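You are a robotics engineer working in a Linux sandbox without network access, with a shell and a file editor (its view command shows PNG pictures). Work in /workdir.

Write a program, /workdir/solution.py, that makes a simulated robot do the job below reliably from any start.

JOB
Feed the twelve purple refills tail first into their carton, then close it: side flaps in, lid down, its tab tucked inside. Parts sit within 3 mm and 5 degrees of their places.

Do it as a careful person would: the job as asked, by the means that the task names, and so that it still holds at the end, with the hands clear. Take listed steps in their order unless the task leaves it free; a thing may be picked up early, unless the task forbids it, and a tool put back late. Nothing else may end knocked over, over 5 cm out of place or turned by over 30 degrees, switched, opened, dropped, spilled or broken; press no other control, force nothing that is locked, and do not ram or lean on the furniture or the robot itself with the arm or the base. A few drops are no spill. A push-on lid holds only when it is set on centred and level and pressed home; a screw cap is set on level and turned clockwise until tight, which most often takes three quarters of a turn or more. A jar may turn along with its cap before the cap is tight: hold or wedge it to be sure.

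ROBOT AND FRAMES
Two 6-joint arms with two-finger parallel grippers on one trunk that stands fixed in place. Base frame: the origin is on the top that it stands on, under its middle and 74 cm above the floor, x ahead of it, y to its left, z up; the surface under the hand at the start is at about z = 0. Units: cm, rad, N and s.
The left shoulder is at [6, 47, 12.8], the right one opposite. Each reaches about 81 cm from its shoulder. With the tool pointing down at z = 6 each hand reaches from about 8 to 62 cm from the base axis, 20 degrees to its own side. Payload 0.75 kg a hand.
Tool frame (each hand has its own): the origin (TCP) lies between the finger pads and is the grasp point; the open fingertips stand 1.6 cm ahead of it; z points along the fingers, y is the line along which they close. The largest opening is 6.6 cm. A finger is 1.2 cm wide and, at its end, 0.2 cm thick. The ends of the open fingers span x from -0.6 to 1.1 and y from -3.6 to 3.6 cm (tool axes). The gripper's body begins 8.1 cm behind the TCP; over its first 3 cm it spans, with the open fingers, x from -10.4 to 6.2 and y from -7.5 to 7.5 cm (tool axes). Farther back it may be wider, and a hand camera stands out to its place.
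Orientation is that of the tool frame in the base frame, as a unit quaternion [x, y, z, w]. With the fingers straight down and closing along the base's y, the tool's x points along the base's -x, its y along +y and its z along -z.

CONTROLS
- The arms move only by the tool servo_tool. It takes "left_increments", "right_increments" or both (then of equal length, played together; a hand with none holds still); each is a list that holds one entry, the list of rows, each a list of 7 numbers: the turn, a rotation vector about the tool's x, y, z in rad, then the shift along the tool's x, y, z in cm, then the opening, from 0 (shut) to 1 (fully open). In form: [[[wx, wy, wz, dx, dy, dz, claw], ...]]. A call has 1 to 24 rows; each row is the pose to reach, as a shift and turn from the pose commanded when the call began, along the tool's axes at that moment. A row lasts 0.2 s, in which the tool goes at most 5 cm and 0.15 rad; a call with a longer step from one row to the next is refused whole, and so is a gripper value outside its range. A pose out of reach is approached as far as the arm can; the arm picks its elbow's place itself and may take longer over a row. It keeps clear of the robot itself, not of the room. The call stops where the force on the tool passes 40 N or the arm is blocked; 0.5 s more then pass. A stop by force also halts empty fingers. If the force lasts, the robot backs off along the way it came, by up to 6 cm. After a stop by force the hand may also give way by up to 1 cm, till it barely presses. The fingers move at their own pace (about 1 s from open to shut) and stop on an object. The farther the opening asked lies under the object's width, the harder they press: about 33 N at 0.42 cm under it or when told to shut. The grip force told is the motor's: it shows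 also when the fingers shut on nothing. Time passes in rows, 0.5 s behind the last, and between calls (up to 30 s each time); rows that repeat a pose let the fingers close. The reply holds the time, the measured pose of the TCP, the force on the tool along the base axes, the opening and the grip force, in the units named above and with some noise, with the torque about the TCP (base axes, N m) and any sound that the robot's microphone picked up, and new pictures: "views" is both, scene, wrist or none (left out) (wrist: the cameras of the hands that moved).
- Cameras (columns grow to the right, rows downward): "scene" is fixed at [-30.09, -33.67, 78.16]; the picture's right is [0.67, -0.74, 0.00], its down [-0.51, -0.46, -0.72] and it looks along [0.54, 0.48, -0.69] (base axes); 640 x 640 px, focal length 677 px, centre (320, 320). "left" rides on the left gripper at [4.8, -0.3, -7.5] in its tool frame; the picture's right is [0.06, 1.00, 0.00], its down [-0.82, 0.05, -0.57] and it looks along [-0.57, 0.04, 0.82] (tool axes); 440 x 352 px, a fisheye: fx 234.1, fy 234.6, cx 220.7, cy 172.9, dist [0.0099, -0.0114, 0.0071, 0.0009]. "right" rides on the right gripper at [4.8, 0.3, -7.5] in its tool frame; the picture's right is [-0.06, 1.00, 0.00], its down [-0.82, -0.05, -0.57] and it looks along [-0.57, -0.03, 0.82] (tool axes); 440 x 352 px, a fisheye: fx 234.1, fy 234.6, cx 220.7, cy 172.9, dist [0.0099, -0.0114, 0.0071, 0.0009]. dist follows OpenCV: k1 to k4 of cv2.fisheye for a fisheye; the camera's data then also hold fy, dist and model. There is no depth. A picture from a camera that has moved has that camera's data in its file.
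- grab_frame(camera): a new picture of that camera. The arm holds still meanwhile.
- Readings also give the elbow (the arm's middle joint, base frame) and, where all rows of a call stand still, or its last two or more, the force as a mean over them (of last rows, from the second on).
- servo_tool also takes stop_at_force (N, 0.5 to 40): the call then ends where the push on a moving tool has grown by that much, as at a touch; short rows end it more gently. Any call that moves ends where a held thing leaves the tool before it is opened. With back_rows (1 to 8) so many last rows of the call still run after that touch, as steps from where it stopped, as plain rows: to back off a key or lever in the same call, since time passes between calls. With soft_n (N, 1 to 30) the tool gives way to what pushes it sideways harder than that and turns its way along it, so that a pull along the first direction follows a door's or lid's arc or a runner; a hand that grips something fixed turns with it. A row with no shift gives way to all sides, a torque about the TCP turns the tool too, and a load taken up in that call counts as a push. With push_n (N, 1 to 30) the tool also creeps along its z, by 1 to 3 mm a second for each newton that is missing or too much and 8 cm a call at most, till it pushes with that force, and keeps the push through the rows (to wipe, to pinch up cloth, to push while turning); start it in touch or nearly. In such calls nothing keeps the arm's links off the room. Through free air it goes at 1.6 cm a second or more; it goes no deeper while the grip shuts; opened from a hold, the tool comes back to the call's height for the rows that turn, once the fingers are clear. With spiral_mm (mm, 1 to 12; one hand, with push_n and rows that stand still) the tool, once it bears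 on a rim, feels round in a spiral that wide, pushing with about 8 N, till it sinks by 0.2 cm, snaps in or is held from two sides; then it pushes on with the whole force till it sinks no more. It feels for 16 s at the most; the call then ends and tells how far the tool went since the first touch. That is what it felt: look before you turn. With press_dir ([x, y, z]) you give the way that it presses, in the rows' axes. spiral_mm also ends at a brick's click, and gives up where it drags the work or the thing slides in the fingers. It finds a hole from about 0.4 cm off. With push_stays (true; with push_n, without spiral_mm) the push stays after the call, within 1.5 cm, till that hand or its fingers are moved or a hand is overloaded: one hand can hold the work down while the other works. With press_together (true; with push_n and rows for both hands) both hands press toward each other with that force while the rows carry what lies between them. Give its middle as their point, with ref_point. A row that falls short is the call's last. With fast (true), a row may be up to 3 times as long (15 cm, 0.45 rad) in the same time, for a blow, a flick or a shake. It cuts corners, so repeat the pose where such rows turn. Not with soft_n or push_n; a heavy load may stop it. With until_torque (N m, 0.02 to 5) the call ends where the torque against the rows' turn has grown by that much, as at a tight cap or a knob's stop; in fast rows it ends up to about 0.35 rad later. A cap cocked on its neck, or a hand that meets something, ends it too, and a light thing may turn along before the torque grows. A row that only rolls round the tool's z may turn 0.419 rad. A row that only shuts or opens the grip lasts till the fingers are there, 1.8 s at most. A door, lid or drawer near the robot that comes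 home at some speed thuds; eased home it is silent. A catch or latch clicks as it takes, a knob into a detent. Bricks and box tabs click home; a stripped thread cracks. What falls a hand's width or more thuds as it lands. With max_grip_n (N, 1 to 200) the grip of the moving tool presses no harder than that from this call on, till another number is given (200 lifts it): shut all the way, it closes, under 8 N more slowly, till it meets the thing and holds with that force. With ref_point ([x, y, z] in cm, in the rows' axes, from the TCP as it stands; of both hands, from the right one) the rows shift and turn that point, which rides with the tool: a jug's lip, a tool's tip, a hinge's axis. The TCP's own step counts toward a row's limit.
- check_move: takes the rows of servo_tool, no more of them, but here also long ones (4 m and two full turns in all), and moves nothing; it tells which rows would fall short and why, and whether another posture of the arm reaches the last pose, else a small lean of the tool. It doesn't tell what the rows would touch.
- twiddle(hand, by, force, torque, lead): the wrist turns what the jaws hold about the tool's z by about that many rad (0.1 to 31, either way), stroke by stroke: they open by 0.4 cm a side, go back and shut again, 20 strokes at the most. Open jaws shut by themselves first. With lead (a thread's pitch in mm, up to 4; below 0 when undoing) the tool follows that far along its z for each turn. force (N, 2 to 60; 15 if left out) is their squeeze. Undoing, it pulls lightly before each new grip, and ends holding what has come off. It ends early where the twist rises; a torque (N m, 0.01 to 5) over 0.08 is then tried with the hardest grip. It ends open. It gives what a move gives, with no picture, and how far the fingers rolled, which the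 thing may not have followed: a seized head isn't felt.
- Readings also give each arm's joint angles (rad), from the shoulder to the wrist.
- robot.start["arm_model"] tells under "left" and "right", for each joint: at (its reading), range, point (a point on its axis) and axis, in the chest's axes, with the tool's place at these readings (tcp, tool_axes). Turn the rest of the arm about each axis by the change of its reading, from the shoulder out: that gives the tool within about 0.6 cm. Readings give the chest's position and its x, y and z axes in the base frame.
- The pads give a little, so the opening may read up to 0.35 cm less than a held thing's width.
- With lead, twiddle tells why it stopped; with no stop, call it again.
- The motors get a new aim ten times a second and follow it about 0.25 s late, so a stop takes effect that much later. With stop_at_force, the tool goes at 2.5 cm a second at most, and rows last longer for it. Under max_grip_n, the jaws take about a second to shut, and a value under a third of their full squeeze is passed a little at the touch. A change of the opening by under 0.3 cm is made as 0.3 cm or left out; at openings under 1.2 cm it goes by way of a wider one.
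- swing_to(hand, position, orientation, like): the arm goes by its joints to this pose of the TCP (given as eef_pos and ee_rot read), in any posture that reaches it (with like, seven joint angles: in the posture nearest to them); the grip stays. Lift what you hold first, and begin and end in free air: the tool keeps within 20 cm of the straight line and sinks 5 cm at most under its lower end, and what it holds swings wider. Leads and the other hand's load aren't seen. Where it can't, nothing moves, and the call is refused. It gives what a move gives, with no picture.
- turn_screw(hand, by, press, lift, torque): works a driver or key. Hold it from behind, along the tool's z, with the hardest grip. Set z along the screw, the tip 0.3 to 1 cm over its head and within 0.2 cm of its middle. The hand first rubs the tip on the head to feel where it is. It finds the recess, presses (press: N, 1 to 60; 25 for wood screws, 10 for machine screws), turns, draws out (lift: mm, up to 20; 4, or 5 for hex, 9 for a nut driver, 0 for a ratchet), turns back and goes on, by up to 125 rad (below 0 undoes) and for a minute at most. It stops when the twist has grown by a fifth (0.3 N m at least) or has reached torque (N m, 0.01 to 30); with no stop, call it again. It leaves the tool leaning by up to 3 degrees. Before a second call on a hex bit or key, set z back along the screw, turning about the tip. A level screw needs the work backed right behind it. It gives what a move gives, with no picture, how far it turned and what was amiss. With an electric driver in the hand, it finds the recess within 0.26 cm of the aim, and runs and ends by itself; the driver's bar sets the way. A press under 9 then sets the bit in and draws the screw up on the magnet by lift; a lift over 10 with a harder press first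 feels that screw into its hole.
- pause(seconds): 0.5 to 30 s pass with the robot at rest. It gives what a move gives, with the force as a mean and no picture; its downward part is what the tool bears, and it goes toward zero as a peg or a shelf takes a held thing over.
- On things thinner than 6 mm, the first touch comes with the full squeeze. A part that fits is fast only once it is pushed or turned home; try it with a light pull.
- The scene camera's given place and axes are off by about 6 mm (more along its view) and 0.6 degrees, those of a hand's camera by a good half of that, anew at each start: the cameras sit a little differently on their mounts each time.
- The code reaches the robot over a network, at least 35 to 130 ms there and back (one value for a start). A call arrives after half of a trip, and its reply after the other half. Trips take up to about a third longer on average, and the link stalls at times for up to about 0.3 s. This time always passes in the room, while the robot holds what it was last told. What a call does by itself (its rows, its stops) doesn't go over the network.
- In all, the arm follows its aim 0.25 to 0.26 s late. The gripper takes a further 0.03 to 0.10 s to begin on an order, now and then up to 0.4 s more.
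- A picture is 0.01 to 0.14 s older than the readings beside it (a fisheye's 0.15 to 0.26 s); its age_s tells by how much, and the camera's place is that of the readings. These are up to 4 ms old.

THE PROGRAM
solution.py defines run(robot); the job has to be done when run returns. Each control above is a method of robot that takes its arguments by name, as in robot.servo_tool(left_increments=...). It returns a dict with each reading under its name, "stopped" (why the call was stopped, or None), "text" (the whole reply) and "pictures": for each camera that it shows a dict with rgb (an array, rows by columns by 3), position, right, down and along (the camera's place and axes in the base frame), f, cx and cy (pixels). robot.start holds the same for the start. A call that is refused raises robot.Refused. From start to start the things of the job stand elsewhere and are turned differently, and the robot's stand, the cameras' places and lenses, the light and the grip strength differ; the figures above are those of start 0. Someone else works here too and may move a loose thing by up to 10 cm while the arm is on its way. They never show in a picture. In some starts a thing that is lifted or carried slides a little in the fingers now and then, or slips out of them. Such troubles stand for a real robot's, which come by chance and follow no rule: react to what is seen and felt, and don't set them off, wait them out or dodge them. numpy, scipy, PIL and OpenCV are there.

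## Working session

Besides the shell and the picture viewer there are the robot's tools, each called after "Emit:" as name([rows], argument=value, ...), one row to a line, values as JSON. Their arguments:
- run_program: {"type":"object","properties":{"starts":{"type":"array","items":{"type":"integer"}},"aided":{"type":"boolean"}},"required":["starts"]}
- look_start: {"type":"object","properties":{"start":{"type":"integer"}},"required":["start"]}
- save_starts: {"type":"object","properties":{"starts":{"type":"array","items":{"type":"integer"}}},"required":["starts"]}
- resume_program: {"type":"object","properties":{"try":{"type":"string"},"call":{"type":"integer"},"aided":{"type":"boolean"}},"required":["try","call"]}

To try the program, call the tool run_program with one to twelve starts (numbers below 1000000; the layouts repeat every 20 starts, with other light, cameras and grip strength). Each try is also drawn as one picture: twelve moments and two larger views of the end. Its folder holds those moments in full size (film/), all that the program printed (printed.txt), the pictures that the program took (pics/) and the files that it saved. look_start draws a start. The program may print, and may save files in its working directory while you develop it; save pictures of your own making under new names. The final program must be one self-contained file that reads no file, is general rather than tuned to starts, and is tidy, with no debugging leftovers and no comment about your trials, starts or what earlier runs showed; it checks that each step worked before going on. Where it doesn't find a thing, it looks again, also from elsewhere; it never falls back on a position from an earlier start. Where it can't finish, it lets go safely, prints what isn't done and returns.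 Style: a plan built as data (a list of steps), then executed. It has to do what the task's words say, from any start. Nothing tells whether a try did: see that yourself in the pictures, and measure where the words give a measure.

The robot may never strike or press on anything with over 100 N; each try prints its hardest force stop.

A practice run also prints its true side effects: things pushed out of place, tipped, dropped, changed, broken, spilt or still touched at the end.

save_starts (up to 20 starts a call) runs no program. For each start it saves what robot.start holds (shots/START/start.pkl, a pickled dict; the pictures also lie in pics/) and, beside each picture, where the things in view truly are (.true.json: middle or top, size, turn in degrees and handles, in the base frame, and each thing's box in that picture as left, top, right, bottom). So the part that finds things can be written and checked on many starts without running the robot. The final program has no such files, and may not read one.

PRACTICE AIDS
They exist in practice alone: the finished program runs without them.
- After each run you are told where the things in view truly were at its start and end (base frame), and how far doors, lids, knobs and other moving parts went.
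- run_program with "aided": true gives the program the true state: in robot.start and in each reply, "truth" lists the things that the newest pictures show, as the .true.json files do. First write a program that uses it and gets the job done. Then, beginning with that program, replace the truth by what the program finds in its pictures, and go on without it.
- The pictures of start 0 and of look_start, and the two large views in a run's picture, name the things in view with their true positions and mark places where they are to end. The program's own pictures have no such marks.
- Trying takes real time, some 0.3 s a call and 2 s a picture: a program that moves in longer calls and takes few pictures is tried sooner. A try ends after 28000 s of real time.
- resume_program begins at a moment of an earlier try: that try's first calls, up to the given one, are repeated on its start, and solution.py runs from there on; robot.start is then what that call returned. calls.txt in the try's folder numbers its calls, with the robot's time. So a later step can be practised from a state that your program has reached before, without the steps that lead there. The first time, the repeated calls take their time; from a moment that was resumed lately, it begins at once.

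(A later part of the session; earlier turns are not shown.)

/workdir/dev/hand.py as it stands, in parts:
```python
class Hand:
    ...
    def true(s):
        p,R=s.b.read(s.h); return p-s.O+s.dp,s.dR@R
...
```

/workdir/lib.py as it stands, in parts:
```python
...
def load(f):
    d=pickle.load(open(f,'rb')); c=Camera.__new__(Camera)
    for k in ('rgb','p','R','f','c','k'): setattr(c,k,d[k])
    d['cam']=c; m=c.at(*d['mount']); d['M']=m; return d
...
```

```bash
cd /workdir && ls runs | grep -E '^06[0-9]'; for r in runs/064* runs/065* runs/066* runs/067*; do [ -f $r/truth.txt ] && python3 fc.py steps $r | cut -c1-260 | tail -24; done
```

```text
060_start1021
061_start1021
062_start1021
063_start1021
064_start1384
065_start1384
066_start1384
067_start1021
067_start1384
068_start1021
069_start1021
  tilted t0.6,0.2 L -0.4,1.1<7+8 0.1,1.1<7+5 0.7,1.1<6+5 1.2,1.1<5+6 1.7,1.1<4+6 2.2,1.1<3+10 R -0.8,1.3<8+2 -0.2,1.3<7+3 0.4,1.2<6+5 1.0,1.3<5+5 1.5,1.4<4+7 2.0,1.4<3+9
  v3 t-0.1,0.0 L -0.7,1.2<5+5 -0.2,1.2<5+1 0.3,1.2<4-1 0.9,1.2<3-2 1.4,1.1<2-2 1.9,1.2<1-2 R -1.1,1.2<5-3 -0.5,1.2<5-2 0.1,1.2<4+0 0.6,1.3<3-1 1.2,1.3<2+0 1.7,1.3<1+0
  tilted t0.6,0.1 L -0.4,1.1<7+5 0.1,1.2<7+3 0.7,1.2<6+2 1.2,1.1<5+2 1.7,1.1<4+2 2.2,1.2<3+4 R -0.8,1.3<8+0 -0.2,1.2<7+1 0.4,1.2<6+2 1.0,1.3<5+2 1.5,1.3<4+3 2.0,1.4<3+4
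  v4 t-0.1,0.0 L -0.7,1.1<5+5 -0.2,1.2<5+1 0.3,1.2<4-1 0.9,1.2<3-2 1.4,1.1<2-2 1.9,1.2<1-2 R -1.1,1.2<6-3 -0.5,1.2<5-2 0.1,1.2<4+0 0.7,1.3<3-1 1.2,1.3<2-1 1.7,1.3<1+0
  tilted t0.6,0.2 L -0.4,1.1<8+7 0.1,1.1<7+5 0.7,1.1<6+4 1.2,1.1<5+5 1.7,1.1<4+7 2.2,1.1<3+10 R -0.7,1.3<8+1 -0.1,1.3<7+3 0.4,1.2<7+5 1.0,1.4<5+5 1.5,1.4<4+6 2.0,1.4<3+9
  v5 t-0.1,0.0 L -0.7,1.2<5+5 -0.2,1.2<5+1 0.4,1.2<4-1 0.9,1.2<3-1 1.4,1.2<2-2 1.9,1.2<1-2 R -1.1,1.2<6-3 -0.5,1.2<5-1 0.1,1.1<4+0 0.7,1.3<3-1 1.2,1.3<2-1 1.7,1.3<1+0
  tilted t0.6,0.2 L -0.4,1.1<8+7 0.1,1.1<7+5 0.7,1.1<6+4 1.2,1.1<5+5 1.7,1.1<4+6 2.2,1.2<3+9 R -0.7,1.3<8+1 -0.1,1.3<7+3 0.4,1.2<6+5 1.0,1.3<5+5 1.5,1.4<4+6 2.0,1.4<3+8
  v6 t-0.1,0.0 L -0.7,1.2<5+5 -0.2,1.2<5+1 0.4,1.2<4-1 0.9,1.2<3-1 1.4,1.2<2-2 1.9,1.2<1-2 R -1.1,1.2<6-3 -0.5,1.2<5-1 0.1,1.2<4+0 0.7,1.3<3-1 1.2,1.3<2-1 1.7,1.3<1+0
  tilted t0.6,0.2 L -0.4,1.1<8+7 0.1,1.1<7+5 0.7,1.1<6+5 1.2,1.1<5+6 1.7,1.1<4+7 2.2,1.2<3+11 R -0.7,1.3<8+2 -0.1,1.3<7+3 0.4,1.2<6+5 1.0,1.3<5+5 1.5,1.4<4+7 2.0,1.4<3+9
  v7 t-0.1,0.0 L -0.7,1.2<5+5 -0.2,1.2<5+1 0.4,1.2<4-1 0.9,1.2<3-1 1.4,1.2<2-2 1.9,1.2<1-2 R -1.0,1.2<6-3 -0.5,1.2<5-1 0.1,1.1<4+0 0.7,1.3<3-1 1.2,1.3<2-1 1.7,1.3<1+0
  tilted t0.6,0.3 L -0.4,1.1<8+9 0.2,1.1<7+7 0.7,1.1<6+6 1.2,1.1<5+8 1.7,1.1<4+10 2.2,1.1<3+14 R -0.7,1.3<8+3 -0.1,1.3<7+5 0.4,1.3<7+7 1.0,1.4<5+7 1.5,1.4<4+9 2.0,1.4<3+12
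  v8 t-0.1,0.0 L -0.7,1.2<5+4 -0.2,1.2<5+1 0.4,1.2<4-1 0.9,1.2<3-1 1.4,1.2<2-2 1.9,1.2<1-1 R -1.0,1.2<6-3 -0.5,1.2<5-1 0.1,1.1<4+0 0.7,1.3<3-1 1.2,1.3<2-1 1.7,1.3<1-1
  tilted t0.6,0.3 L -0.4,1.1<8+9 0.2,1.1<7+7 0.7,1.1<6+7 1.2,1.1<5+8 1.7,1.1<4+11 2.3,1.1<3+15 R -0.7,1.3<8+3 -0.1,1.3<7+5 0.4,1.3<7+7 1.0,1.4<5+8 1.5,1.4<4+10 2.1,1.4<3+13
  v10 t-0.1,0.0 L -1.8,1.2<1+1 -1.3,1.2<2+0 -0.7,1.2<3+0 -0.2,1.2<4-1 0.3,1.2<5-1 0.8,1.2<6-1 R -2.0,1.3<1-4 -1.5,1.2<2-3 -1.0,1.1<3-1 -0.4,1.3<4-1 0.1,1.3<5-1 0.6,1.3<6+0
  tilted t0.6,0.1 L -1.4,1.2<1+13 -0.9,1.2|0+61 -0.4,1.2<1-22 0.2,1.1<2-11 0.7,1.1<3-8 1.2,1.2<4-6 R -1.7,1.3<2+10 -1.2,1.2<1+27 -0.6,1.2|0-42 -0.1,1.3<1-15 0.5,1.3<2-8 1.0,1.3<3-5
  v3 t-0.1,0.0 L -1.8,1.2<1+1 -1.3,1.2<2+0 -0.7,1.2<3+0 -0.2,1.2<4-1 0.3,1.1<5-1 0.8,1.2<6-1 R -2.0,1.3<1-4 -1.5,1.2<2-3 -1.0,1.2<3-1 -0.4,1.3<4-1 0.1,1.3<5-1 0.6,1.3<6+0
  tilted t0.6,0.3 L -1.4,1.1<1+32 -0.9,1.1|0+75 -0.4,1.1<1-47 0.2,1.1<2-26 0.7,1.0<3-18 1.2,1.1<4-14 R -1.7,1.4<2+25 -1.2,1.3<1+49 -0.6,1.3|0-70 -0.1,1.4<1-33 0.5,1.4<2-20 1.0,1.4<3-14
  v4 t-0.1,0.0 L -1.8,1.3<1+1 -1.3,1.3<2+0 -0.7,1.2<3-1 -0.2,1.2<4-1 0.3,1.2<5-1 0.9,1.2<6-1 R -2.0,1.3<1-1 -1.5,1.2<2-1 -1.0,1.1<3+0 -0.4,1.3<4-1 0.1,1.3<5+0 0.6,1.3<6+0
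  tilted t0.6,0.2 L -1.5,1.2<1+21 -0.9,1.2|0+69 -0.4,1.1<1-32 0.2,1.1<2-17 0.7,1.1<3-12 1.2,1.1<4-10 R -1.7,1.4<2+16 -1.2,1.3<1+36 -0.6,1.2|0-57 -0.1,1.4<1-21 0.5,1.4<2-13 1.0,1.4<3-8
  v5 t-0.1,0.0 L -1.8,1.2<1+0 -1.3,1.2<2+0 -0.7,1.2<3-1 -0.2,1.2<4-1 0.3,1.1<5-1 0.9,1.2<6-2 R -2.0,1.3<1-2 -1.5,1.2<2-2 -1.0,1.2<3-1 -0.4,1.3<4-1 0.1,1.3<5-1 0.6,1.3<6+0
  tilted t0.7,0.5 L -1.4,1.1<1+51^0.3 -0.9,1.1|0+81 -0.3,1.0<1-66 0.2,1.0<2-44 0.7,1.0<3-32 1.2,1.0<4-26 R -1.7,1.4<2+42 -1.1,1.4<1+65 -0.6,1.3|0-81 -0.1,1.5<1-53 0.5,1.5<2-36 1.0,1.5<3-26
  v6 t-0.1,-0.1 L -1.8,1.3<1+0 -1.3,1.3<2+0 -0.7,1.3<3+0 -0.2,1.3<4-1 0.3,1.2<5-1 0.9,1.3<6-2 R -2.0,1.2<1-1 -1.5,1.1<2-2 -1.0,1.1<3-1 -0.4,1.2<4+0 0.1,1.2<5+0 0.6,1.2<6+0
  tilted t0.6,0.1 L -1.5,1.2<1+27 -0.9,1.2|0+71 -0.4,1.2<1-40 0.2,1.2<2-21 0.7,1.1<3-15 1.2,1.2<4-12 R -1.7,1.3<2+20 -1.2,1.2<1+42 -0.6,1.2|0-66 -0.1,1.3<1-27 0.5,1.3<2-16 1.0,1.3<3-10
  v7 t-0.1,0.0 L -1.3,1.3<2+0 -0.8,1.3<1+0 -0.2,1.3|0-1 0.3,1.3<1-1 0.8,1.2<2-1 1.4,1.3<3-2 R -1.5,1.2<3-1 -1.0,1.1<2-1 -0.5,1.1<1+0 0.1,1.2|0-1 0.6,1.2<1-1 1.1,1.2<2+0
  shut c0.0,0.1 t-0.1,0.0 L -0.8,1.2<5-1 -0.3,1.2<4+0 0.3,1.2<3-1 0.8,1.2<2-1 1.3,1.1<1-2 1.9,1.2|0-2 R -1.0,1.3<6-2 -0.5,1.2<5-2 0.1,1.2<4-1 0.6,1.3<3-2 1.1,1.3<2-1 1.7,1.3<1+0
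  open c0.0,0.1 t-0.1,0.0 L -0.8,1.2<5-1 -0.3,1.2<4+0 0.3,1.2<3-1 0.8,1.2<2-1 1.3,1.1<1-2 1.9,1.2|0-2 R -1.0,1.3<6-2 -0.5,1.2<5-2 0.1,1.2<4-1 0.6,1.3<3-2 1.1,1.3<2-1 1.7,1.3<1+0
  shut c0.1,0.1 t0.2,0.0 L -0.7,1.2<6+0 -0.1,1.2<5+0 0.5,1.2<4-1 1.0,1.2<3-1 1.5,1.1<2-1 2.0,1.2<1-1 R -0.9,1.3<7-2 -0.3,1.2<6-2 0.2,1.2<5-1 0.8,1.3<4-1 1.3,1.3<3-1 1.8,1.3<2+0
  open c0.0,0.1 t-0.1,0.0 L -1.8,1.2<1+0 -1.2,1.2<2+0 -0.7,1.2<3-1 -0.1,1.1<4-1 0.4,1.1<5-2 0.9,1.2<6-2 R -2.0,1.3|0-3 -1.4,1.2<1-2 -0.9,1.2<2-2 -0.3,1.3<3-2 0.2,1.3<4-1 0.7,1.3<5+0
  shut c0.0,0.1 t-0.0,0.1 L -1.7,1.2<1-2 -1.2,1.2<2-1 -0.6,1.2<3-1 -0.1,1.1<4-2 0.5,1.1<5-2 1.0,1.2<6-3 R -1.9,1.3|0-8 -1.4,1.2<1-2 -0.9,1.2<2-2 -0.3,1.3<3-1 0.2,1.3<4-1 0.8,1.3<5+0
  open c0.0,0.1 t-0.1,0.0 L -1.7,1.2<1-1 -1.2,1.2<2+0 -0.6,1.2<3-1 -0.1,1.1<4-1 0.4,1.1<5-2 1.0,1.2<6-2 R -1.9,1.3|0-2 -1.4,1.2<1-2 -0.9,1.2<2-1 -0.3,1.3<3-1 0.2,1.3<4-1 0.8,1.3<5+0
  shut c-0.1,0.0 t-0.1,0.0 L -1.8,1.2<1-1 -1.3,1.2<2-1 -0.7,1.2<3-1 -0.2,1.1<4-2 0.4,1.1<5-2 0.9,1.2<6-3 R -2.0,1.3|0-2 -1.5,1.2<1-2 -0.9,1.2<2-2 -0.4,1.3<3-2 0.2,1.3<4-1 0.7,1.3<5-1
  open c0.0,0.0 t-0.1,0.0 L -1.8,1.2<1-1 -1.2,1.2<2-1 -0.7,1.2<3-1 -0.2,1.2<4-2 0.4,1.1<5-2 0.9,1.2<6-3 R -2.0,1.3|0-2 -1.4,1.2<1-2 -0.9,1.2<2-2 -0.3,1.3<3-2 0.2,1.3<4-2 0.7,1.3<5-1
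  shut c-0.2,0.0 t-0.2,0.0 L -1.9,1.2<1+0 -1.4,1.2<2+0 -0.8,1.2<3-1 -0.3,1.2<4-2 0.3,1.1<5-2 0.8,1.2<6-3 R -2.1,1.3|0+2 -1.6,1.2<1-1 -1.0,1.2<2-2 -0.5,1.3<3-1 0.1,1.3<4-1 0.6,1.3<5+0
  open c-0.2,0.0 t-0.2,0.0 L -1.9,1.2<1-1 -1.4,1.2<2+0 -0.8,1.2<3-1 -0.3,1.2<4-2 0.3,1.1<5-2 0.8,1.2<6-3 R -2.1,1.3|0-2 -1.6,1.2<1-2 -1.0,1.2<2-2 -0.5,1.3<3-2 0.1,1.3<4-2 0.6,1.3<5-1
  shut c-0.2,0.0 t-0.2,0.0 L -1.9,1.2<1+0 -1.4,1.2<2-1 -0.8,1.2<3-1 -0.3,1.2<4-2 0.3,1.1<5-2 0.8,1.2<6-3 R -2.1,1.3|0+2 -1.6,1.2<1-1 -1.0,1.2<2-2 -0.5,1.3<3-2 0.1,1.3<4-1 0.6,1.3<5-1
  open c-0.1,0.0 t-0.2,0.0 L -1.9,1.2<1-1 -1.4,1.2<2-1 -0.8,1.2<3-2 -0.3,1.2<4-2 0.3,1.1<5-2 0.8,1.2<6-3 R -2.1,1.3|0-2 -1.6,1.2<1-2 -1.0,1.2<2-2 -0.5,1.3<3-2 0.1,1.3<4-2 0.6,1.3<5-1
  shut c0.2,0.1 t0.2,0.1 L -1.5,1.2|0-34 -1.0,1.2<1-7 -0.4,1.2<2-5 0.1,1.1<3-4 0.6,1.1<4-4 1.2,1.2<5-4 R -1.7,1.3|0+22 -1.2,1.2<1-12 -0.7,1.2<2-6 -0.1,1.3<3-4 0.4,1.3<4-3 1.0,1.3<5-1
  open c0.1,0.0 t0.1,0.0 L -1.6,1.2<1-1 -1.1,1.2<2-1 -0.5,1.2<3-1 0.0,1.2<4-1 0.5,1.1<5-2 1.1,1.2<6-3 R -1.8,1.3|0+0 -1.3,1.2<1-2 -0.8,1.2<2-1 -0.2,1.3<3-1 0.3,1.3<4-1 0.9,1.3<5+0
  shut c0.2,0.0 t0.1,0.0 L -1.6,1.2<1-2 -1.1,1.2<2-1 -0.5,1.2<3-1 0.0,1.2<4-1 0.6,1.1<5-2 1.1,1.2<6-3 R -1.8,1.3|0-4 -1.3,1.2<1-2 -0.7,1.2<2-1 -0.2,1.3<3-1 0.4,1.3<4-1 0.9,1.3<5+0
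  open c0.1,0.0 t0.1,0.0 L -1.6,1.2<1-1 -1.1,1.2<2-1 -0.5,1.2<3-1 0.0,1.2<4-1 0.6,1.1<5-2 1.1,1.2<6-3 R -1.8,1.3|0-2 -1.3,1.2<1-2 -0.7,1.2<2-1 -0.2,1.3<3-1 0.3,1.3<4-1 0.9,1.3<5+0
  shut c0.0,0.0 t-0.1,0.0 L -1.8,1.2<1-1 -1.3,1.2<2-2 -0.7,1.2<3-2 -0.2,1.1<4-2 0.4,1.1<5-3 0.9,1.2<6-3 R -2.0,1.3|0-1 -1.4,1.3<1-2 -0.9,1.2<2-2 -0.4,1.3<3-2 0.2,1.3<4-2 0.7,1.3<5+0
  open c0.0,0.0 t-0.1,0.0 L -1.8,1.2<1-2 -1.3,1.2<2-2 -0.7,1.2<3-2 -0.2,1.1<4-2 0.4,1.1<5-3 0.9,1.2<6-4 R -1.9,1.3|0-3 -1.4,1.3<1-3 -0.9,1.2<2-2 -0.4,1.3<3-2 0.2,1.3<4-2 0.7,1.3<5+0
  shut c-0.1,0.0 t-0.1,0.0 L -1.9,1.2<1-2 -1.3,1.2<2-2 -0.8,1.2<3-2 -0.2,1.1<4-2 0.3,1.1<5-3 0.8,1.2<6-4 R -2.0,1.3|0-3 -1.5,1.3<1-3 -1.0,1.2<2-2 -0.4,1.3<3-2 0.1,1.3<4-2 0.7,1.3<5+0
  open c-0.1,0.0 t-0.1,0.0 L -1.9,1.2<1-2 -1.3,1.2<2-2 -0.8,1.2<3-2 -0.2,1.1<4-2 0.3,1.1<5-3 0.8,1.2<6-4 R -2.0,1.3|0-3 -1.5,1.3<1-3 -1.0,1.2<2-2 -0.4,1.3<3-2 0.1,1.3<4-2 0.7,1.3<5+0
  shut c0.0,0.0 t-0.0,0.0 L -1.8,1.2<1-2 -1.2,1.2<2-2 -0.7,1.2<3-2 -0.1,1.1<4-2 0.4,1.1<5-3 1.0,1.2<6-4 R -1.9,1.3|0-3 -1.4,1.3<1-3 -0.9,1.2<2-2 -0.3,1.3<3-2 0.2,1.3<4-1 0.8,1.3<5+0
  open c0.0,0.0 t-0.1,0.0 L -1.8,1.2<1-2 -1.2,1.2<2-2 -0.7,1.2<3-2 -0.1,1.1<4-2 0.4,1.1<5-2 0.9,1.2<6-4 R -1.9,1.3|0-2 -1.4,1.3<1-2 -0.9,1.2<2-2 -0.3,1.3<3-2 0.2,1.3<4-1 0.7,1.3<5+0
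  shut c0.1,0.1 t-0.0,0.0 L -1.7,1.2<1-2 -1.1,1.2<2+0 -0.6,1.2<3-1 0.0,1.1<4-1 0.5,1.1<5-2 1.1,1.2<6-4 R -1.8,1.3|0-2 -1.3,1.3<1-2 -0.8,1.2<2-2 -0.2,1.3<3-1 0.3,1.3<4-1 0.8,1.3<5+0
  open c0.1,0.1 t-0.0,0.0 L -1.7,1.2<1-2 -1.1,1.2<2+0 -0.6,1.2<3-1 0.0,1.1<4-1 0.5,1.1<5-2 1.1,1.2<6-4 R -1.8,1.3|0-2 -1.3,1.3<1-2 -0.8,1.2<2-2 -0.2,1.3<3-1 0.3,1.3<4-1 0.8,1.3<5+0
  open c0.0,0.0 t-0.1,0.0 L -1.7,1.2<1-1 -1.2,1.3<2+0 -0.7,1.2<3+0 -0.2,1.2<4+0 0.4,1.2<5+0 0.9,1.2<6+0 R -1.9,1.3|0-1 -1.4,1.3<1-3 -0.9,1.2<2-2 -0.4,1.3<4+0 0.1,1.3<5+0 0.7,1.3<6+0
  shut c-0.1,0.0 t-0.3,0.0 L -1.9,1.2<2-1 -1.3,1.2<3+0 -0.8,1.2<4-1 -0.3,1.2<5+0 0.3,1.2<6+0 0.8,1.2<7-1 R -2.0,1.3<1+0 -1.5,1.3<2-1 -1.0,1.2<3-1 -0.5,1.3<4+0 0.0,1.3<5+0 0.5,1.3<6+0
  open c0.0,0.0 t-0.1,0.0 L -1.4,1.2<1+0 -0.8,1.2|0-1 -0.3,1.2<1-1 0.2,1.2<2+0 0.7,1.2<3+0 1.3,1.2<4+0 R -1.6,1.3<2-1 -1.1,1.2<1-1 -0.5,1.2|0-2 0.0,1.3<1-1 0.5,1.3<2+0 1.0,1.3<3+0
  shut c0.1,0.0 t0.1,0.0 L -1.3,1.2<2+0 -0.8,1.2<1+1 -0.3,1.2|0-3 0.3,1.2<2-1 0.8,1.2<3-1 1.3,1.2<4-1 R -1.5,1.3<2-1 -1.0,1.2<1+0 -0.5,1.2|0+18 0.0,1.3<1-1 0.5,1.3<2-1 1.1,1.3<3+0
  open c0.0,0.0 t-0.1,0.0 L -1.7,1.2<1-1 -1.2,1.2<2-1 -0.7,1.2<3-1 -0.2,1.2<4+0 0.4,1.2<5+0 0.9,1.2<6-1 R -1.9,1.3|0-1 -1.4,1.2<1-1 -0.9,1.2<2-1 -0.4,1.3<4+0 0.1,1.3<5+0 0.7,1.3<6+0
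  shut c-0.1,0.0 t-0.2,0.0 L -1.8,1.2<1-1 -1.2,1.2<2-1 -0.7,1.2<3-1 -0.2,1.2<4-1 0.3,1.2<5-1 0.9,1.2<6-1 R -2.0,1.3<1-1 -1.5,1.2<2-1 -0.9,1.2<3-1 -0.4,1.3<4+0 0.1,1.3<5+0 0.6,1.3<6+0
  open c0.0,0.0 t-0.1,0.0 L -1.7,1.2<1-1 -1.2,1.2<2+0 -0.7,1.2<3-1 -0.2,1.2<4+0 0.4,1.2<5+0 0.9,1.2<6-1 R -1.9,1.3|0-1 -1.4,1.2<1-1 -0.9,1.2<3-1 -0.4,1.3<4+0 0.1,1.3<5+0 0.7,1.3<6+0
  shut c0.1,0.0 t0.2,0.0 L -1.6,1.2|0-22 -1.1,1.2<1-2 -0.5,1.2<2-1 0.0,1.2<3-1 0.5,1.2<4-1 1.0,1.2<5-1 R -1.8,1.3|0+1 -1.3,1.3<1-2 -0.8,1.2<2-1 -0.3,1.3<3+0 0.3,1.3<4+0 0.8,1.3<5+0
  open c0.0,0.0 t-0.1,0.0 L -1.7,1.2<1-1 -1.2,1.2<2-1 -0.7,1.2<3-1 -0.1,1.2<4+0 0.4,1.2<5+0 0.9,1.2<6-1 R -1.9,1.3|0-1 -1.4,1.3<1-1 -0.9,1.2<2-1 -0.4,1.3<4+0 0.1,1.3<5+0 0.7,1.3<6+0
  shut c-0.2,0.0 t-0.3,0.0 L -1.9,1.2<2-1 -1.3,1.2<3-1 -0.8,1.2<4-1 -0.3,1.2<5+0 0.2,1.2<6+0 0.8,1.2<7-1 R -2.1,1.3<1+0 -1.6,1.3<2-1 -1.0,1.2<3-1 -0.5,1.3<4+0 0.0,1.3<5+0 0.5,1.3<6+0
  open c0.0,0.0 t-0.1,0.0 L -0.7,1.2<6+0 -0.2,1.2<5+0 0.4,1.2<4+0 0.9,1.2<2-1 1.4,1.2<1-1 1.9,1.2|0-1 R -0.9,1.3<6-1 -0.4,1.2<5-1 0.1,1.2<4+0 0.6,1.3<3-1 1.2,1.3<2+0 1.7,1.3<1-1
  shut c0.1,0.0 t0.1,0.0 L -0.6,1.2<6+0 -0.1,1.2<5+0 0.4,1.2<4+0 1.0,1.2<3+0 1.5,1.2<2+0 2.0,1.2<1+0 R -0.9,1.3<7-1 -0.3,1.2<5-1 0.2,1.2<4+0 0.7,1.3<3+0 1.2,1.3<2+0 1.8,1.3<1+0
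  open c0.0,0.0 t-0.1,0.0 L -1.0,1.2<3+0 -0.5,1.2<2+0 0.0,1.2<1+0 0.5,1.2|0-1 1.0,1.2<1+0 1.6,1.2<2+0 R -1.3,1.3<4-1 -0.8,1.2<3-1 -0.2,1.2<2+0 0.3,1.3<1-1 0.8,1.3|0-1 1.3,1.3<1+0
  shut c-0.1,0.0 t-0.2,0.0 L -1.0,1.3<3+0 -0.5,1.2<2+0 0.0,1.2<1+0 0.5,1.2|0-2 1.0,1.2<1+0 1.6,1.2<2+0 R -1.3,1.3<4-1 -0.8,1.2<3-1 -0.2,1.2<2-1 0.3,1.3<1-1 0.8,1.3|0+0 1.3,1.3<1+0
  open c0.0,0.0 t-0.1,0.0 L -0.7,1.2<6+0 -0.2,1.2<4+0 0.4,1.2<4+0 0.9,1.2<2-1 1.4,1.2<1-1 1.9,1.2|0-1 R -0.9,1.3<6-1 -0.4,1.2<5-1 0.1,1.2<4+0 0.6,1.3<3-1 1.2,1.3<2+0 1.7,1.3<1+0
  shut c0.0,0.0 t-0.0,0.0 L -0.6,1.3<6+0 -0.1,1.2<5+0 0.4,1.2<4+0 0.9,1.2<3-1 1.5,1.2<2-1 2.0,1.2<1+0 R -0.9,1.3<6-1 -0.3,1.2<5-1 0.2,1.2<4+0 0.7,1.3<3-1 1.2,1.3<2-1 1.7,1.3<1+0
  open c0.0,0.0 t-0.1,0.0 L -0.7,1.3<6+0 -0.2,1.2<4+0 0.4,1.2<3+0 0.9,1.2<2-1 1.4,1.2<1-1 1.9,1.2|0-1 R -0.9,1.3<6-1 -0.4,1.2<5-1 0.1,1.2<4+0 0.6,1.3<3-1 1.2,1.3<2+0 1.7,1.3<1+0
  shut c-0.2,0.0 t-0.4,0.0 L -1.9,1.2<2+0 -1.3,1.2<3+0 -0.8,1.2<4+0 -0.3,1.2<5+0 0.2,1.2<6+0 0.8,1.2<7+0 R -2.1,1.3<1+0 -1.6,1.2<2+0 -1.0,1.2<3+0 -0.5,1.3<4+0 0.0,1.3<5+0 0.5,1.3<6+0
  open c0.0,0.0 t-0.1,0.0 L -0.7,1.2<6+0 -0.2,1.2<5+0 0.4,1.2<3+0 0.9,1.2<2-1 1.4,1.2<1-1 1.9,1.2|0+0 R -0.9,1.3<6+0 -0.4,1.2<5+0 0.1,1.2<4+0 0.6,1.3<3+0 1.2,1.3<2+0 1.7,1.3<1+0
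  shut c0.1,0.0 t0.1,0.0 L -0.6,1.2<6+0 -0.1,1.2<5+0 0.5,1.2<4+0 1.0,1.2<3+0 1.5,1.2<2+0 2.0,1.2<1+0 R -0.8,1.3<7-1 -0.3,1.2<6-1 0.2,1.2<5+0 0.7,1.3<3+0 1.3,1.3<2+0 1.8,1.3<1+0
  open c0.0,0.0 t-0.0,0.0 L -1.7,1.3<1+0 -1.2,1.3<2+0 -0.6,1.2<3+0 -0.1,1.2<4+0 0.4,1.2<5+0 0.9,1.2<6+0 R -1.9,1.3|0+0 -1.4,1.2<2-1 -0.9,1.2<3-1 -0.4,1.3<4+0 0.2,1.3<5+0 0.7,1.3<6+0
  shut c0.0,0.0 t-0.1,0.0 L -1.7,1.3<1+0 -1.2,1.3<2+0 -0.7,1.3<3+0 -0.2,1.2<4+0 0.4,1.2<5+0 0.9,1.2<6+0 R -2.0,1.3<1+1 -1.4,1.2<2+0 -0.9,1.2<3+0 -0.4,1.3<4+0 0.1,1.3<5+0 0.6,1.3<6+0
  open c0.0,0.0 t-0.0,0.0 L -1.7,1.3<1+0 -1.2,1.3<2+0 -0.6,1.3<3+0 -0.1,1.2<4+0 0.4,1.2<5+0 0.9,1.2<6+0 R -1.9,1.3|0-1 -1.4,1.2<2-1 -0.9,1.2<3-1 -0.4,1.3<4+0 0.2,1.3<5+0 0.7,1.3<6+0
  shut c0.1,0.0 L -1.2,1.3<2+0 -0.6,1.3<2+0 0.2,1.3<2+0 1.0,1.2<3+0 1.6,1.2<2+0 2.1,1.3<1+0 R -1.4,1.3<3+0 -0.8,1.2<2-1 -0.1,1.2<3+0 0.8,1.3<4+0 1.3,1.3<3+0 1.8,1.3<2-1
067_start1021
  1 t-0.1,-0.1 L 1.7,1.3<1+0 R 
  2 t-0.1,0.0 L 1.9,1.2<2+0 R 1.5,1.0<3-2
  3 t-0.1,-0.1 L 0.8,1.1|0+5 1.9,1.3<2+0 R 1.6,0.9<2-1
  4 t-0.0,0.1 L 1.2,1.1|0-1 2.0,1.2|0-1 R 0.8,1.2|0-1 1.5,1.0|0+2
  5 t-0.0,-0.1 L 0.3,1.3|0+7 1.2,1.3|0-6 1.9,1.3|0-6 R 0.8,1.1|0-12 1.6,0.9|0-5
  6 t-0.0,0.1 L 0.6,1.2|0+1 1.3,1.1|0-1 2.0,1.2|0-2 R 0.2,1.1|0-1 0.9,1.2|0+0 1.6,1.0|0+1
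  7 t-0.0,0.0 L -0.2,1.3|0+1 0.6,1.3|0-4 1.3,1.2|0-4 2.0,1.3|0-4 R 0.2,1.0|0-4 0.9,1.1|0-4 1.6,0.9|0-4
  8 t-0.1,0.1 L -0.1,1.2|0-3 0.5,1.2|0+0 1.2,1.1|0+0 1.9,1.2|0-3 R -0.4,1.3|0-2 0.2,1.1|0-1 0.8,1.2|0+1 1.5,1.0|0+3
  9 t-0.0,-0.1 L -0.7,1.3|0-5 0.1,1.3<1-1 0.8,1.3<1-1 1.4,1.3|0-2 2.0,1.3|0-2 R -0.3,1.2|0-1 0.4,1.0<1+1 1.0,1.1<1+4 1.6,0.9|0+5
  10 t-0.0,0.1 L -0.6,1.1|0+1 0.0,1.2|0-2 0.7,1.2|0-2 1.4,1.1|0-3 2.1,1.2|0-5 R -1.0,1.3|0-2 -0.3,1.3|0+0 0.4,1.1|0+0 1.0,1.2|0+2 1.7,1.0|0-1
  11 t-0.0,0.0 L -1.5,1.1|0+2 -0.4,1.2<2+2 0.1,1.3<1+0 0.8,1.2<1+0 1.4,1.2|0-1 2.1,1.2|0-17 R -0.7,1.3<2+1 -0.2,1.3<1+1 0.4,1.1<1+2 1.0,1.2<1+4 1.7,1.0|0+6
  12 t-0.0,0.1 L -1.0,1.0<2+1 -0.4,1.1<1+0 0.1,1.2<1-1 0.8,1.2<1-1 1.4,1.1|0-2 2.0,1.2|0-3 R -1.7,1.2|0-4 -0.7,1.3<2+0 -0.1,1.3<1+0 0.5,1.1<1+1 1.0,1.2<1+4 1.7,1.0|0+5
  end t-0.0,0.1 L -1.0,1.0<2+1 -0.4,1.1<1+0 0.1,1.2<1-1 0.8,1.2<1-1 1.4,1.1|0-2 2.0,1.2|0-3 R -1.7,1.2|0-4 -0.7,1.3<2+0 -0.1,1.3<1+0 0.5,1.1<1+1 1.0,1.2<1+4 1.7,1.0|0+5
  end t-0.0,0.1 L -1.0,1.0<2+1 -0.4,1.1<1+0 0.1,1.2<1-1 0.8,1.2<1-1 1.4,1.1|0-2 2.0,1.2|0-3 R -1.7,1.2|0-4 -0.7,1.3<2+0 -0.1,1.3<1+0 0.5,1.1<1+1 1.0,1.2<1+4 1.7,1.0|0+5
067_start1384
  1 t-0.1,0.0 L 1.8,1.3<2-1 R 
  2 t-0.0,0.1 L 1.8,1.2<2+0 R 1.6,1.2<3-8
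  3 t-0.0,-0.1 L 0.9,1.3|0+0 1.9,1.3<2-3 R 1.7,1.1<2-2
  4 t-0.0,0.0 L 1.3,1.3<3-1 1.9,1.3<2-3 R 0.6,1.2|0-3 1.7,1.1<2-2
  5 t-0.0,-0.1 L 0.4,1.3|0+2 1.4,1.3<3-2 1.9,1.3<2-3 R 1.1,1.2<3-2 1.7,1.1<2-2
  6 t-0.0,0.1 L 0.9,1.2<3+2 1.4,1.2<3-1 1.9,1.2<2-2 R 0.1,1.2|0-4 1.2,1.3<3-1 1.8,1.3<2-2
  7 t-0.0,-0.1 L -0.2,1.0|0+21 0.9,1.3<3-1 1.5,1.3<2-1 2.0,1.3<1-3 R 0.7,1.1<3-3 1.2,1.2<3+0 1.8,1.1<2+0
  8 t-0.0,0.0 L 0.3,0.9<3+0 0.9,1.2<3-1 1.4,1.2<2-1 1.9,1.2<1-4 R -0.5,1.2|0-4 0.7,1.2<3-4 1.2,1.3<3+0 1.8,1.2<2-1
  9 t-0.0,-0.1 L -0.9,1.2|0+1 0.3,1.1<3-2 1.0,1.3<3+0 1.5,1.3<2+0 2.0,1.3<1-4 R 0.0,1.1<3-2 0.7,1.1<3-2 1.3,1.2<2+0 1.8,1.2<2+1
  10 t-0.0,0.1 L -0.2,1.1<2+0 0.4,0.9<2-1 1.0,1.2<2+0 1.5,1.2<1-1 2.0,1.2|0-5 R -1.0,1.3|0+7 0.1,1.2<2+0 0.8,1.3<2-1 1.3,1.4<2+0 1.8,1.3<1+3
  11 t-0.0,0.0 L -1.4,1.3|0+3 -0.3,1.2<2+1 0.4,1.0<2+1 1.0,1.3<2+1 1.5,1.2<1+0 2.0,1.2|0-3 R -0.6,1.2<3+0 0.0,1.1<2+1 0.7,1.2<2+1 1.2,1.3<2+2 1.7,1.3<1+3
  12 t-0.0,0.1 L -0.8,1.2<4+0 -0.3,1.1<3+0 0.4,0.9<2+0 1.0,1.2<2+0 1.5,1.2<1-1 2.0,1.2|0-4 R -1.6,1.4|0-4 -0.5,1.3<3+0 0.1,1.2<2+0 0.8,1.3<2-1 1.3,1.4<2+0 1.8,1.3<1+2
  end t-0.0,0.1 L -0.8,1.2<4+0 -0.3,1.1<3+0 0.4,0.9<2+0 1.0,1.2<2+0 1.5,1.2<1-1 2.0,1.2|0-4 R -1.6,1.4|0-4 -0.5,1.3<3+0 0.1,1.2<2+0 0.8,1.3<2-1 1.3,1.4<2+0 1.8,1.3<1+2
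  end t-0.0,0.1 L -0.8,1.2<4+0 -0.3,1.1<3+0 0.4,0.9<2+0 1.0,1.2<2+0 1.5,1.2<1-1 2.0,1.2|0-4 R -1.6,1.4|0-4 -0.5,1.3<3+0 0.1,1.2<2+0 0.8,1.3<2-1 1.3,1.4<2+0 1.8,1.3<1+2
```

```bash
cd /workdir && ls; ls start0/pics shots | head -20; python3 - <<'E'
import json,glob
f=sorted(glob.glob('shots/0/**/*scene*.true.json',recursive=True)+glob.glob('start0/pics/*scene*.true.json'))
print(f)
j=json.load(open(f[0]))
T=j if isinstance(j,list) else j.get('things',j)
seen=set()
for t in T:
    if t['name'] in seen: continue
    seen.add(t['name']); print(json.dumps(t)[:700])
E
```

```text
__pycache__
ba.pkl
ba.py
cl.sh
cy.py
dev
dump.py
fc.py
fl.py
fs.py
ft.py
fu.py
hs.py
ik.py
lib.py
mk.sh
mont.py
ob2.py
obs.py
ov.py
pics
pv.py
runs
shots
show.py
sim1.py
solution.py
src
src_old1
src_old2
src_old3
st.sh
start0
sw.py
t1.py
t10.py
t11.py
t12.py
t13.py
t14.py
t15.py
t16.py
t17.py
t18.py
t19.py
t2.py
t20.py
t21.py
t22.py
t23.py
t24.py
t25.py
t26.py
t27.py
t28.py
t29.py
t3.py
t30.py
t31.py
t32.py
t33.py
t34.py
t35.py
t36.py
t37.py
t38.py
t39.py
t4.py
t40.py
t41.py
t42.py
t43.py
t44.py
t45.py
t46.py
t47.py
t48.py
t49.py
t5.py
t50.py
t6.py
t7.py
t8.py
t9.py
tv.py
v
shots:
0
1
10
11
12
13
14
15
16
17
18
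19
2
3
4
5
6
7
8
['shots/0/pics/000_scene.true.json']
{"name": "purple ink refill", "centre": [14.8, 14.0, 10.3], "size": [18.0, 2.7, 0.4], "yaw": 180.0, "tilt": 90, "foot_top_z": [1.3, 19.3], "box": [277, 294, 295, 374]}
{"name": "purple ink carton tuck tab", "centre": [23.4, 0.5, 24.1], "handles": [[23.6, 0.5, 24.6]], "moves": "turns", "axis": [0.0, -1.0, 0.0], "pivot": [23.2, 0.5, 23.5], "now": 12.0, "shut_open": [100.0, 0.0], "box": [393, 271, 430, 298]}
{"name": "purple ink carton lid", "centre": [22.0, 0.5, 21.7], "handles": [[23.1, 0.5, 23.3]], "moves": "turns", "axis": [0.0, 1.0, 0.0], "pivot": [20.9, 0.5, 20.1], "now": 122.0, "shut_open": [0.0, 150.0], "box": [379, 279, 428, 330]}
{"name": "purple ink carton right flap", "centre": [19.0, -2.7, 21.0], "handles": [[18.8, -3.1, 21.7]], "moves": "turns", "axis": [1.0, 0.0, 0.0], "pivot": [18.8, -2.2, 20.1], "now": 118.0, "shut_open": [0.0, 140.0]}
{"name": "purple ink carton left flap", "centre": [19.0, 3.6, 21.1], "handles": [[18.8, 3.9, 21.7]], "moves": "turns", "axis": [-1.0, 0.0, 0.0], "pivot": [18.8, 3.2, 20.1], "now": 112.0, "shut_open": [0.0, 140.0], "box": [358, 296, 380, 325]}
```

View /workdir/start0/pics/000_scene.png

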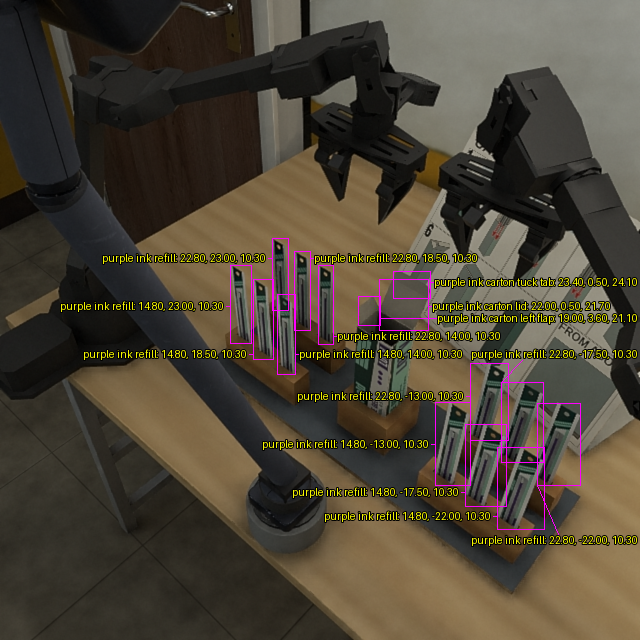

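```bash
cd /workdir && ls start0 start0/pics; grep -rhoi '"name": "[^"]*"' shots/*/pics/*.true.json | sort | uniq -c; ls runs/048*/ | head -30; grep -rl -i "place" shots/0 start0 runs/048_start* 2>/dev/null | head
```

```text
start0:
pics

start0/pics:
000_left.json
000_left.png
000_right.json
000_right.png
000_scene.json
000_scene.png
     60 "name": "purple ink carton left flap"
     60 "name": "purple ink carton lid"
     57 "name": "purple ink carton right flap"
     60 "name": "purple ink carton tuck tab"
      3 "name": "purple ink refill carton"
    720 "name": "purple ink refill"
runs/048_start1626/:
0473_l_top.pkl
0524_l_top.pkl
calls.txt
carry.txt
close.txt
extra.txt
film
film.png
held.txt
locate.txt
log.txt
pics
printed.txt
solution.py
state_16_421.txt
state_19_473.txt
state_4_28.txt

runs/048_start1747/:
0476_l_top.pkl
0518_l_top.pkl
0563_l_top.pkl
calls.txt
carry.txt
close.txt
extra.txt
film
film.png
held.txt
runs/048_start1626/solution.py
runs/048_start1747/solution.py
runs/048_start3013/solution.py
runs/048_start3136/solution.py
```

```bash
cd /workdir && ls runs/048_start1626/film; python3 -c "
from PIL import Image
im=Image.open('runs/048_start1626/film.png'); print(im.size)"; grep -l -i -E "0\.98|1\.63" *.py | head; grep -n -i -E "place|mark" t*.py | head -20
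```

```text
00_0s.png
01_60s.png
02_125s.png
03_242s.png
04_372s.png
05_455s.png
06_540s.png
07_570s.png
08_593s.png
09_610s.png
10_622s.png
11_639s.png
(1280, 1000)
solution.py
```

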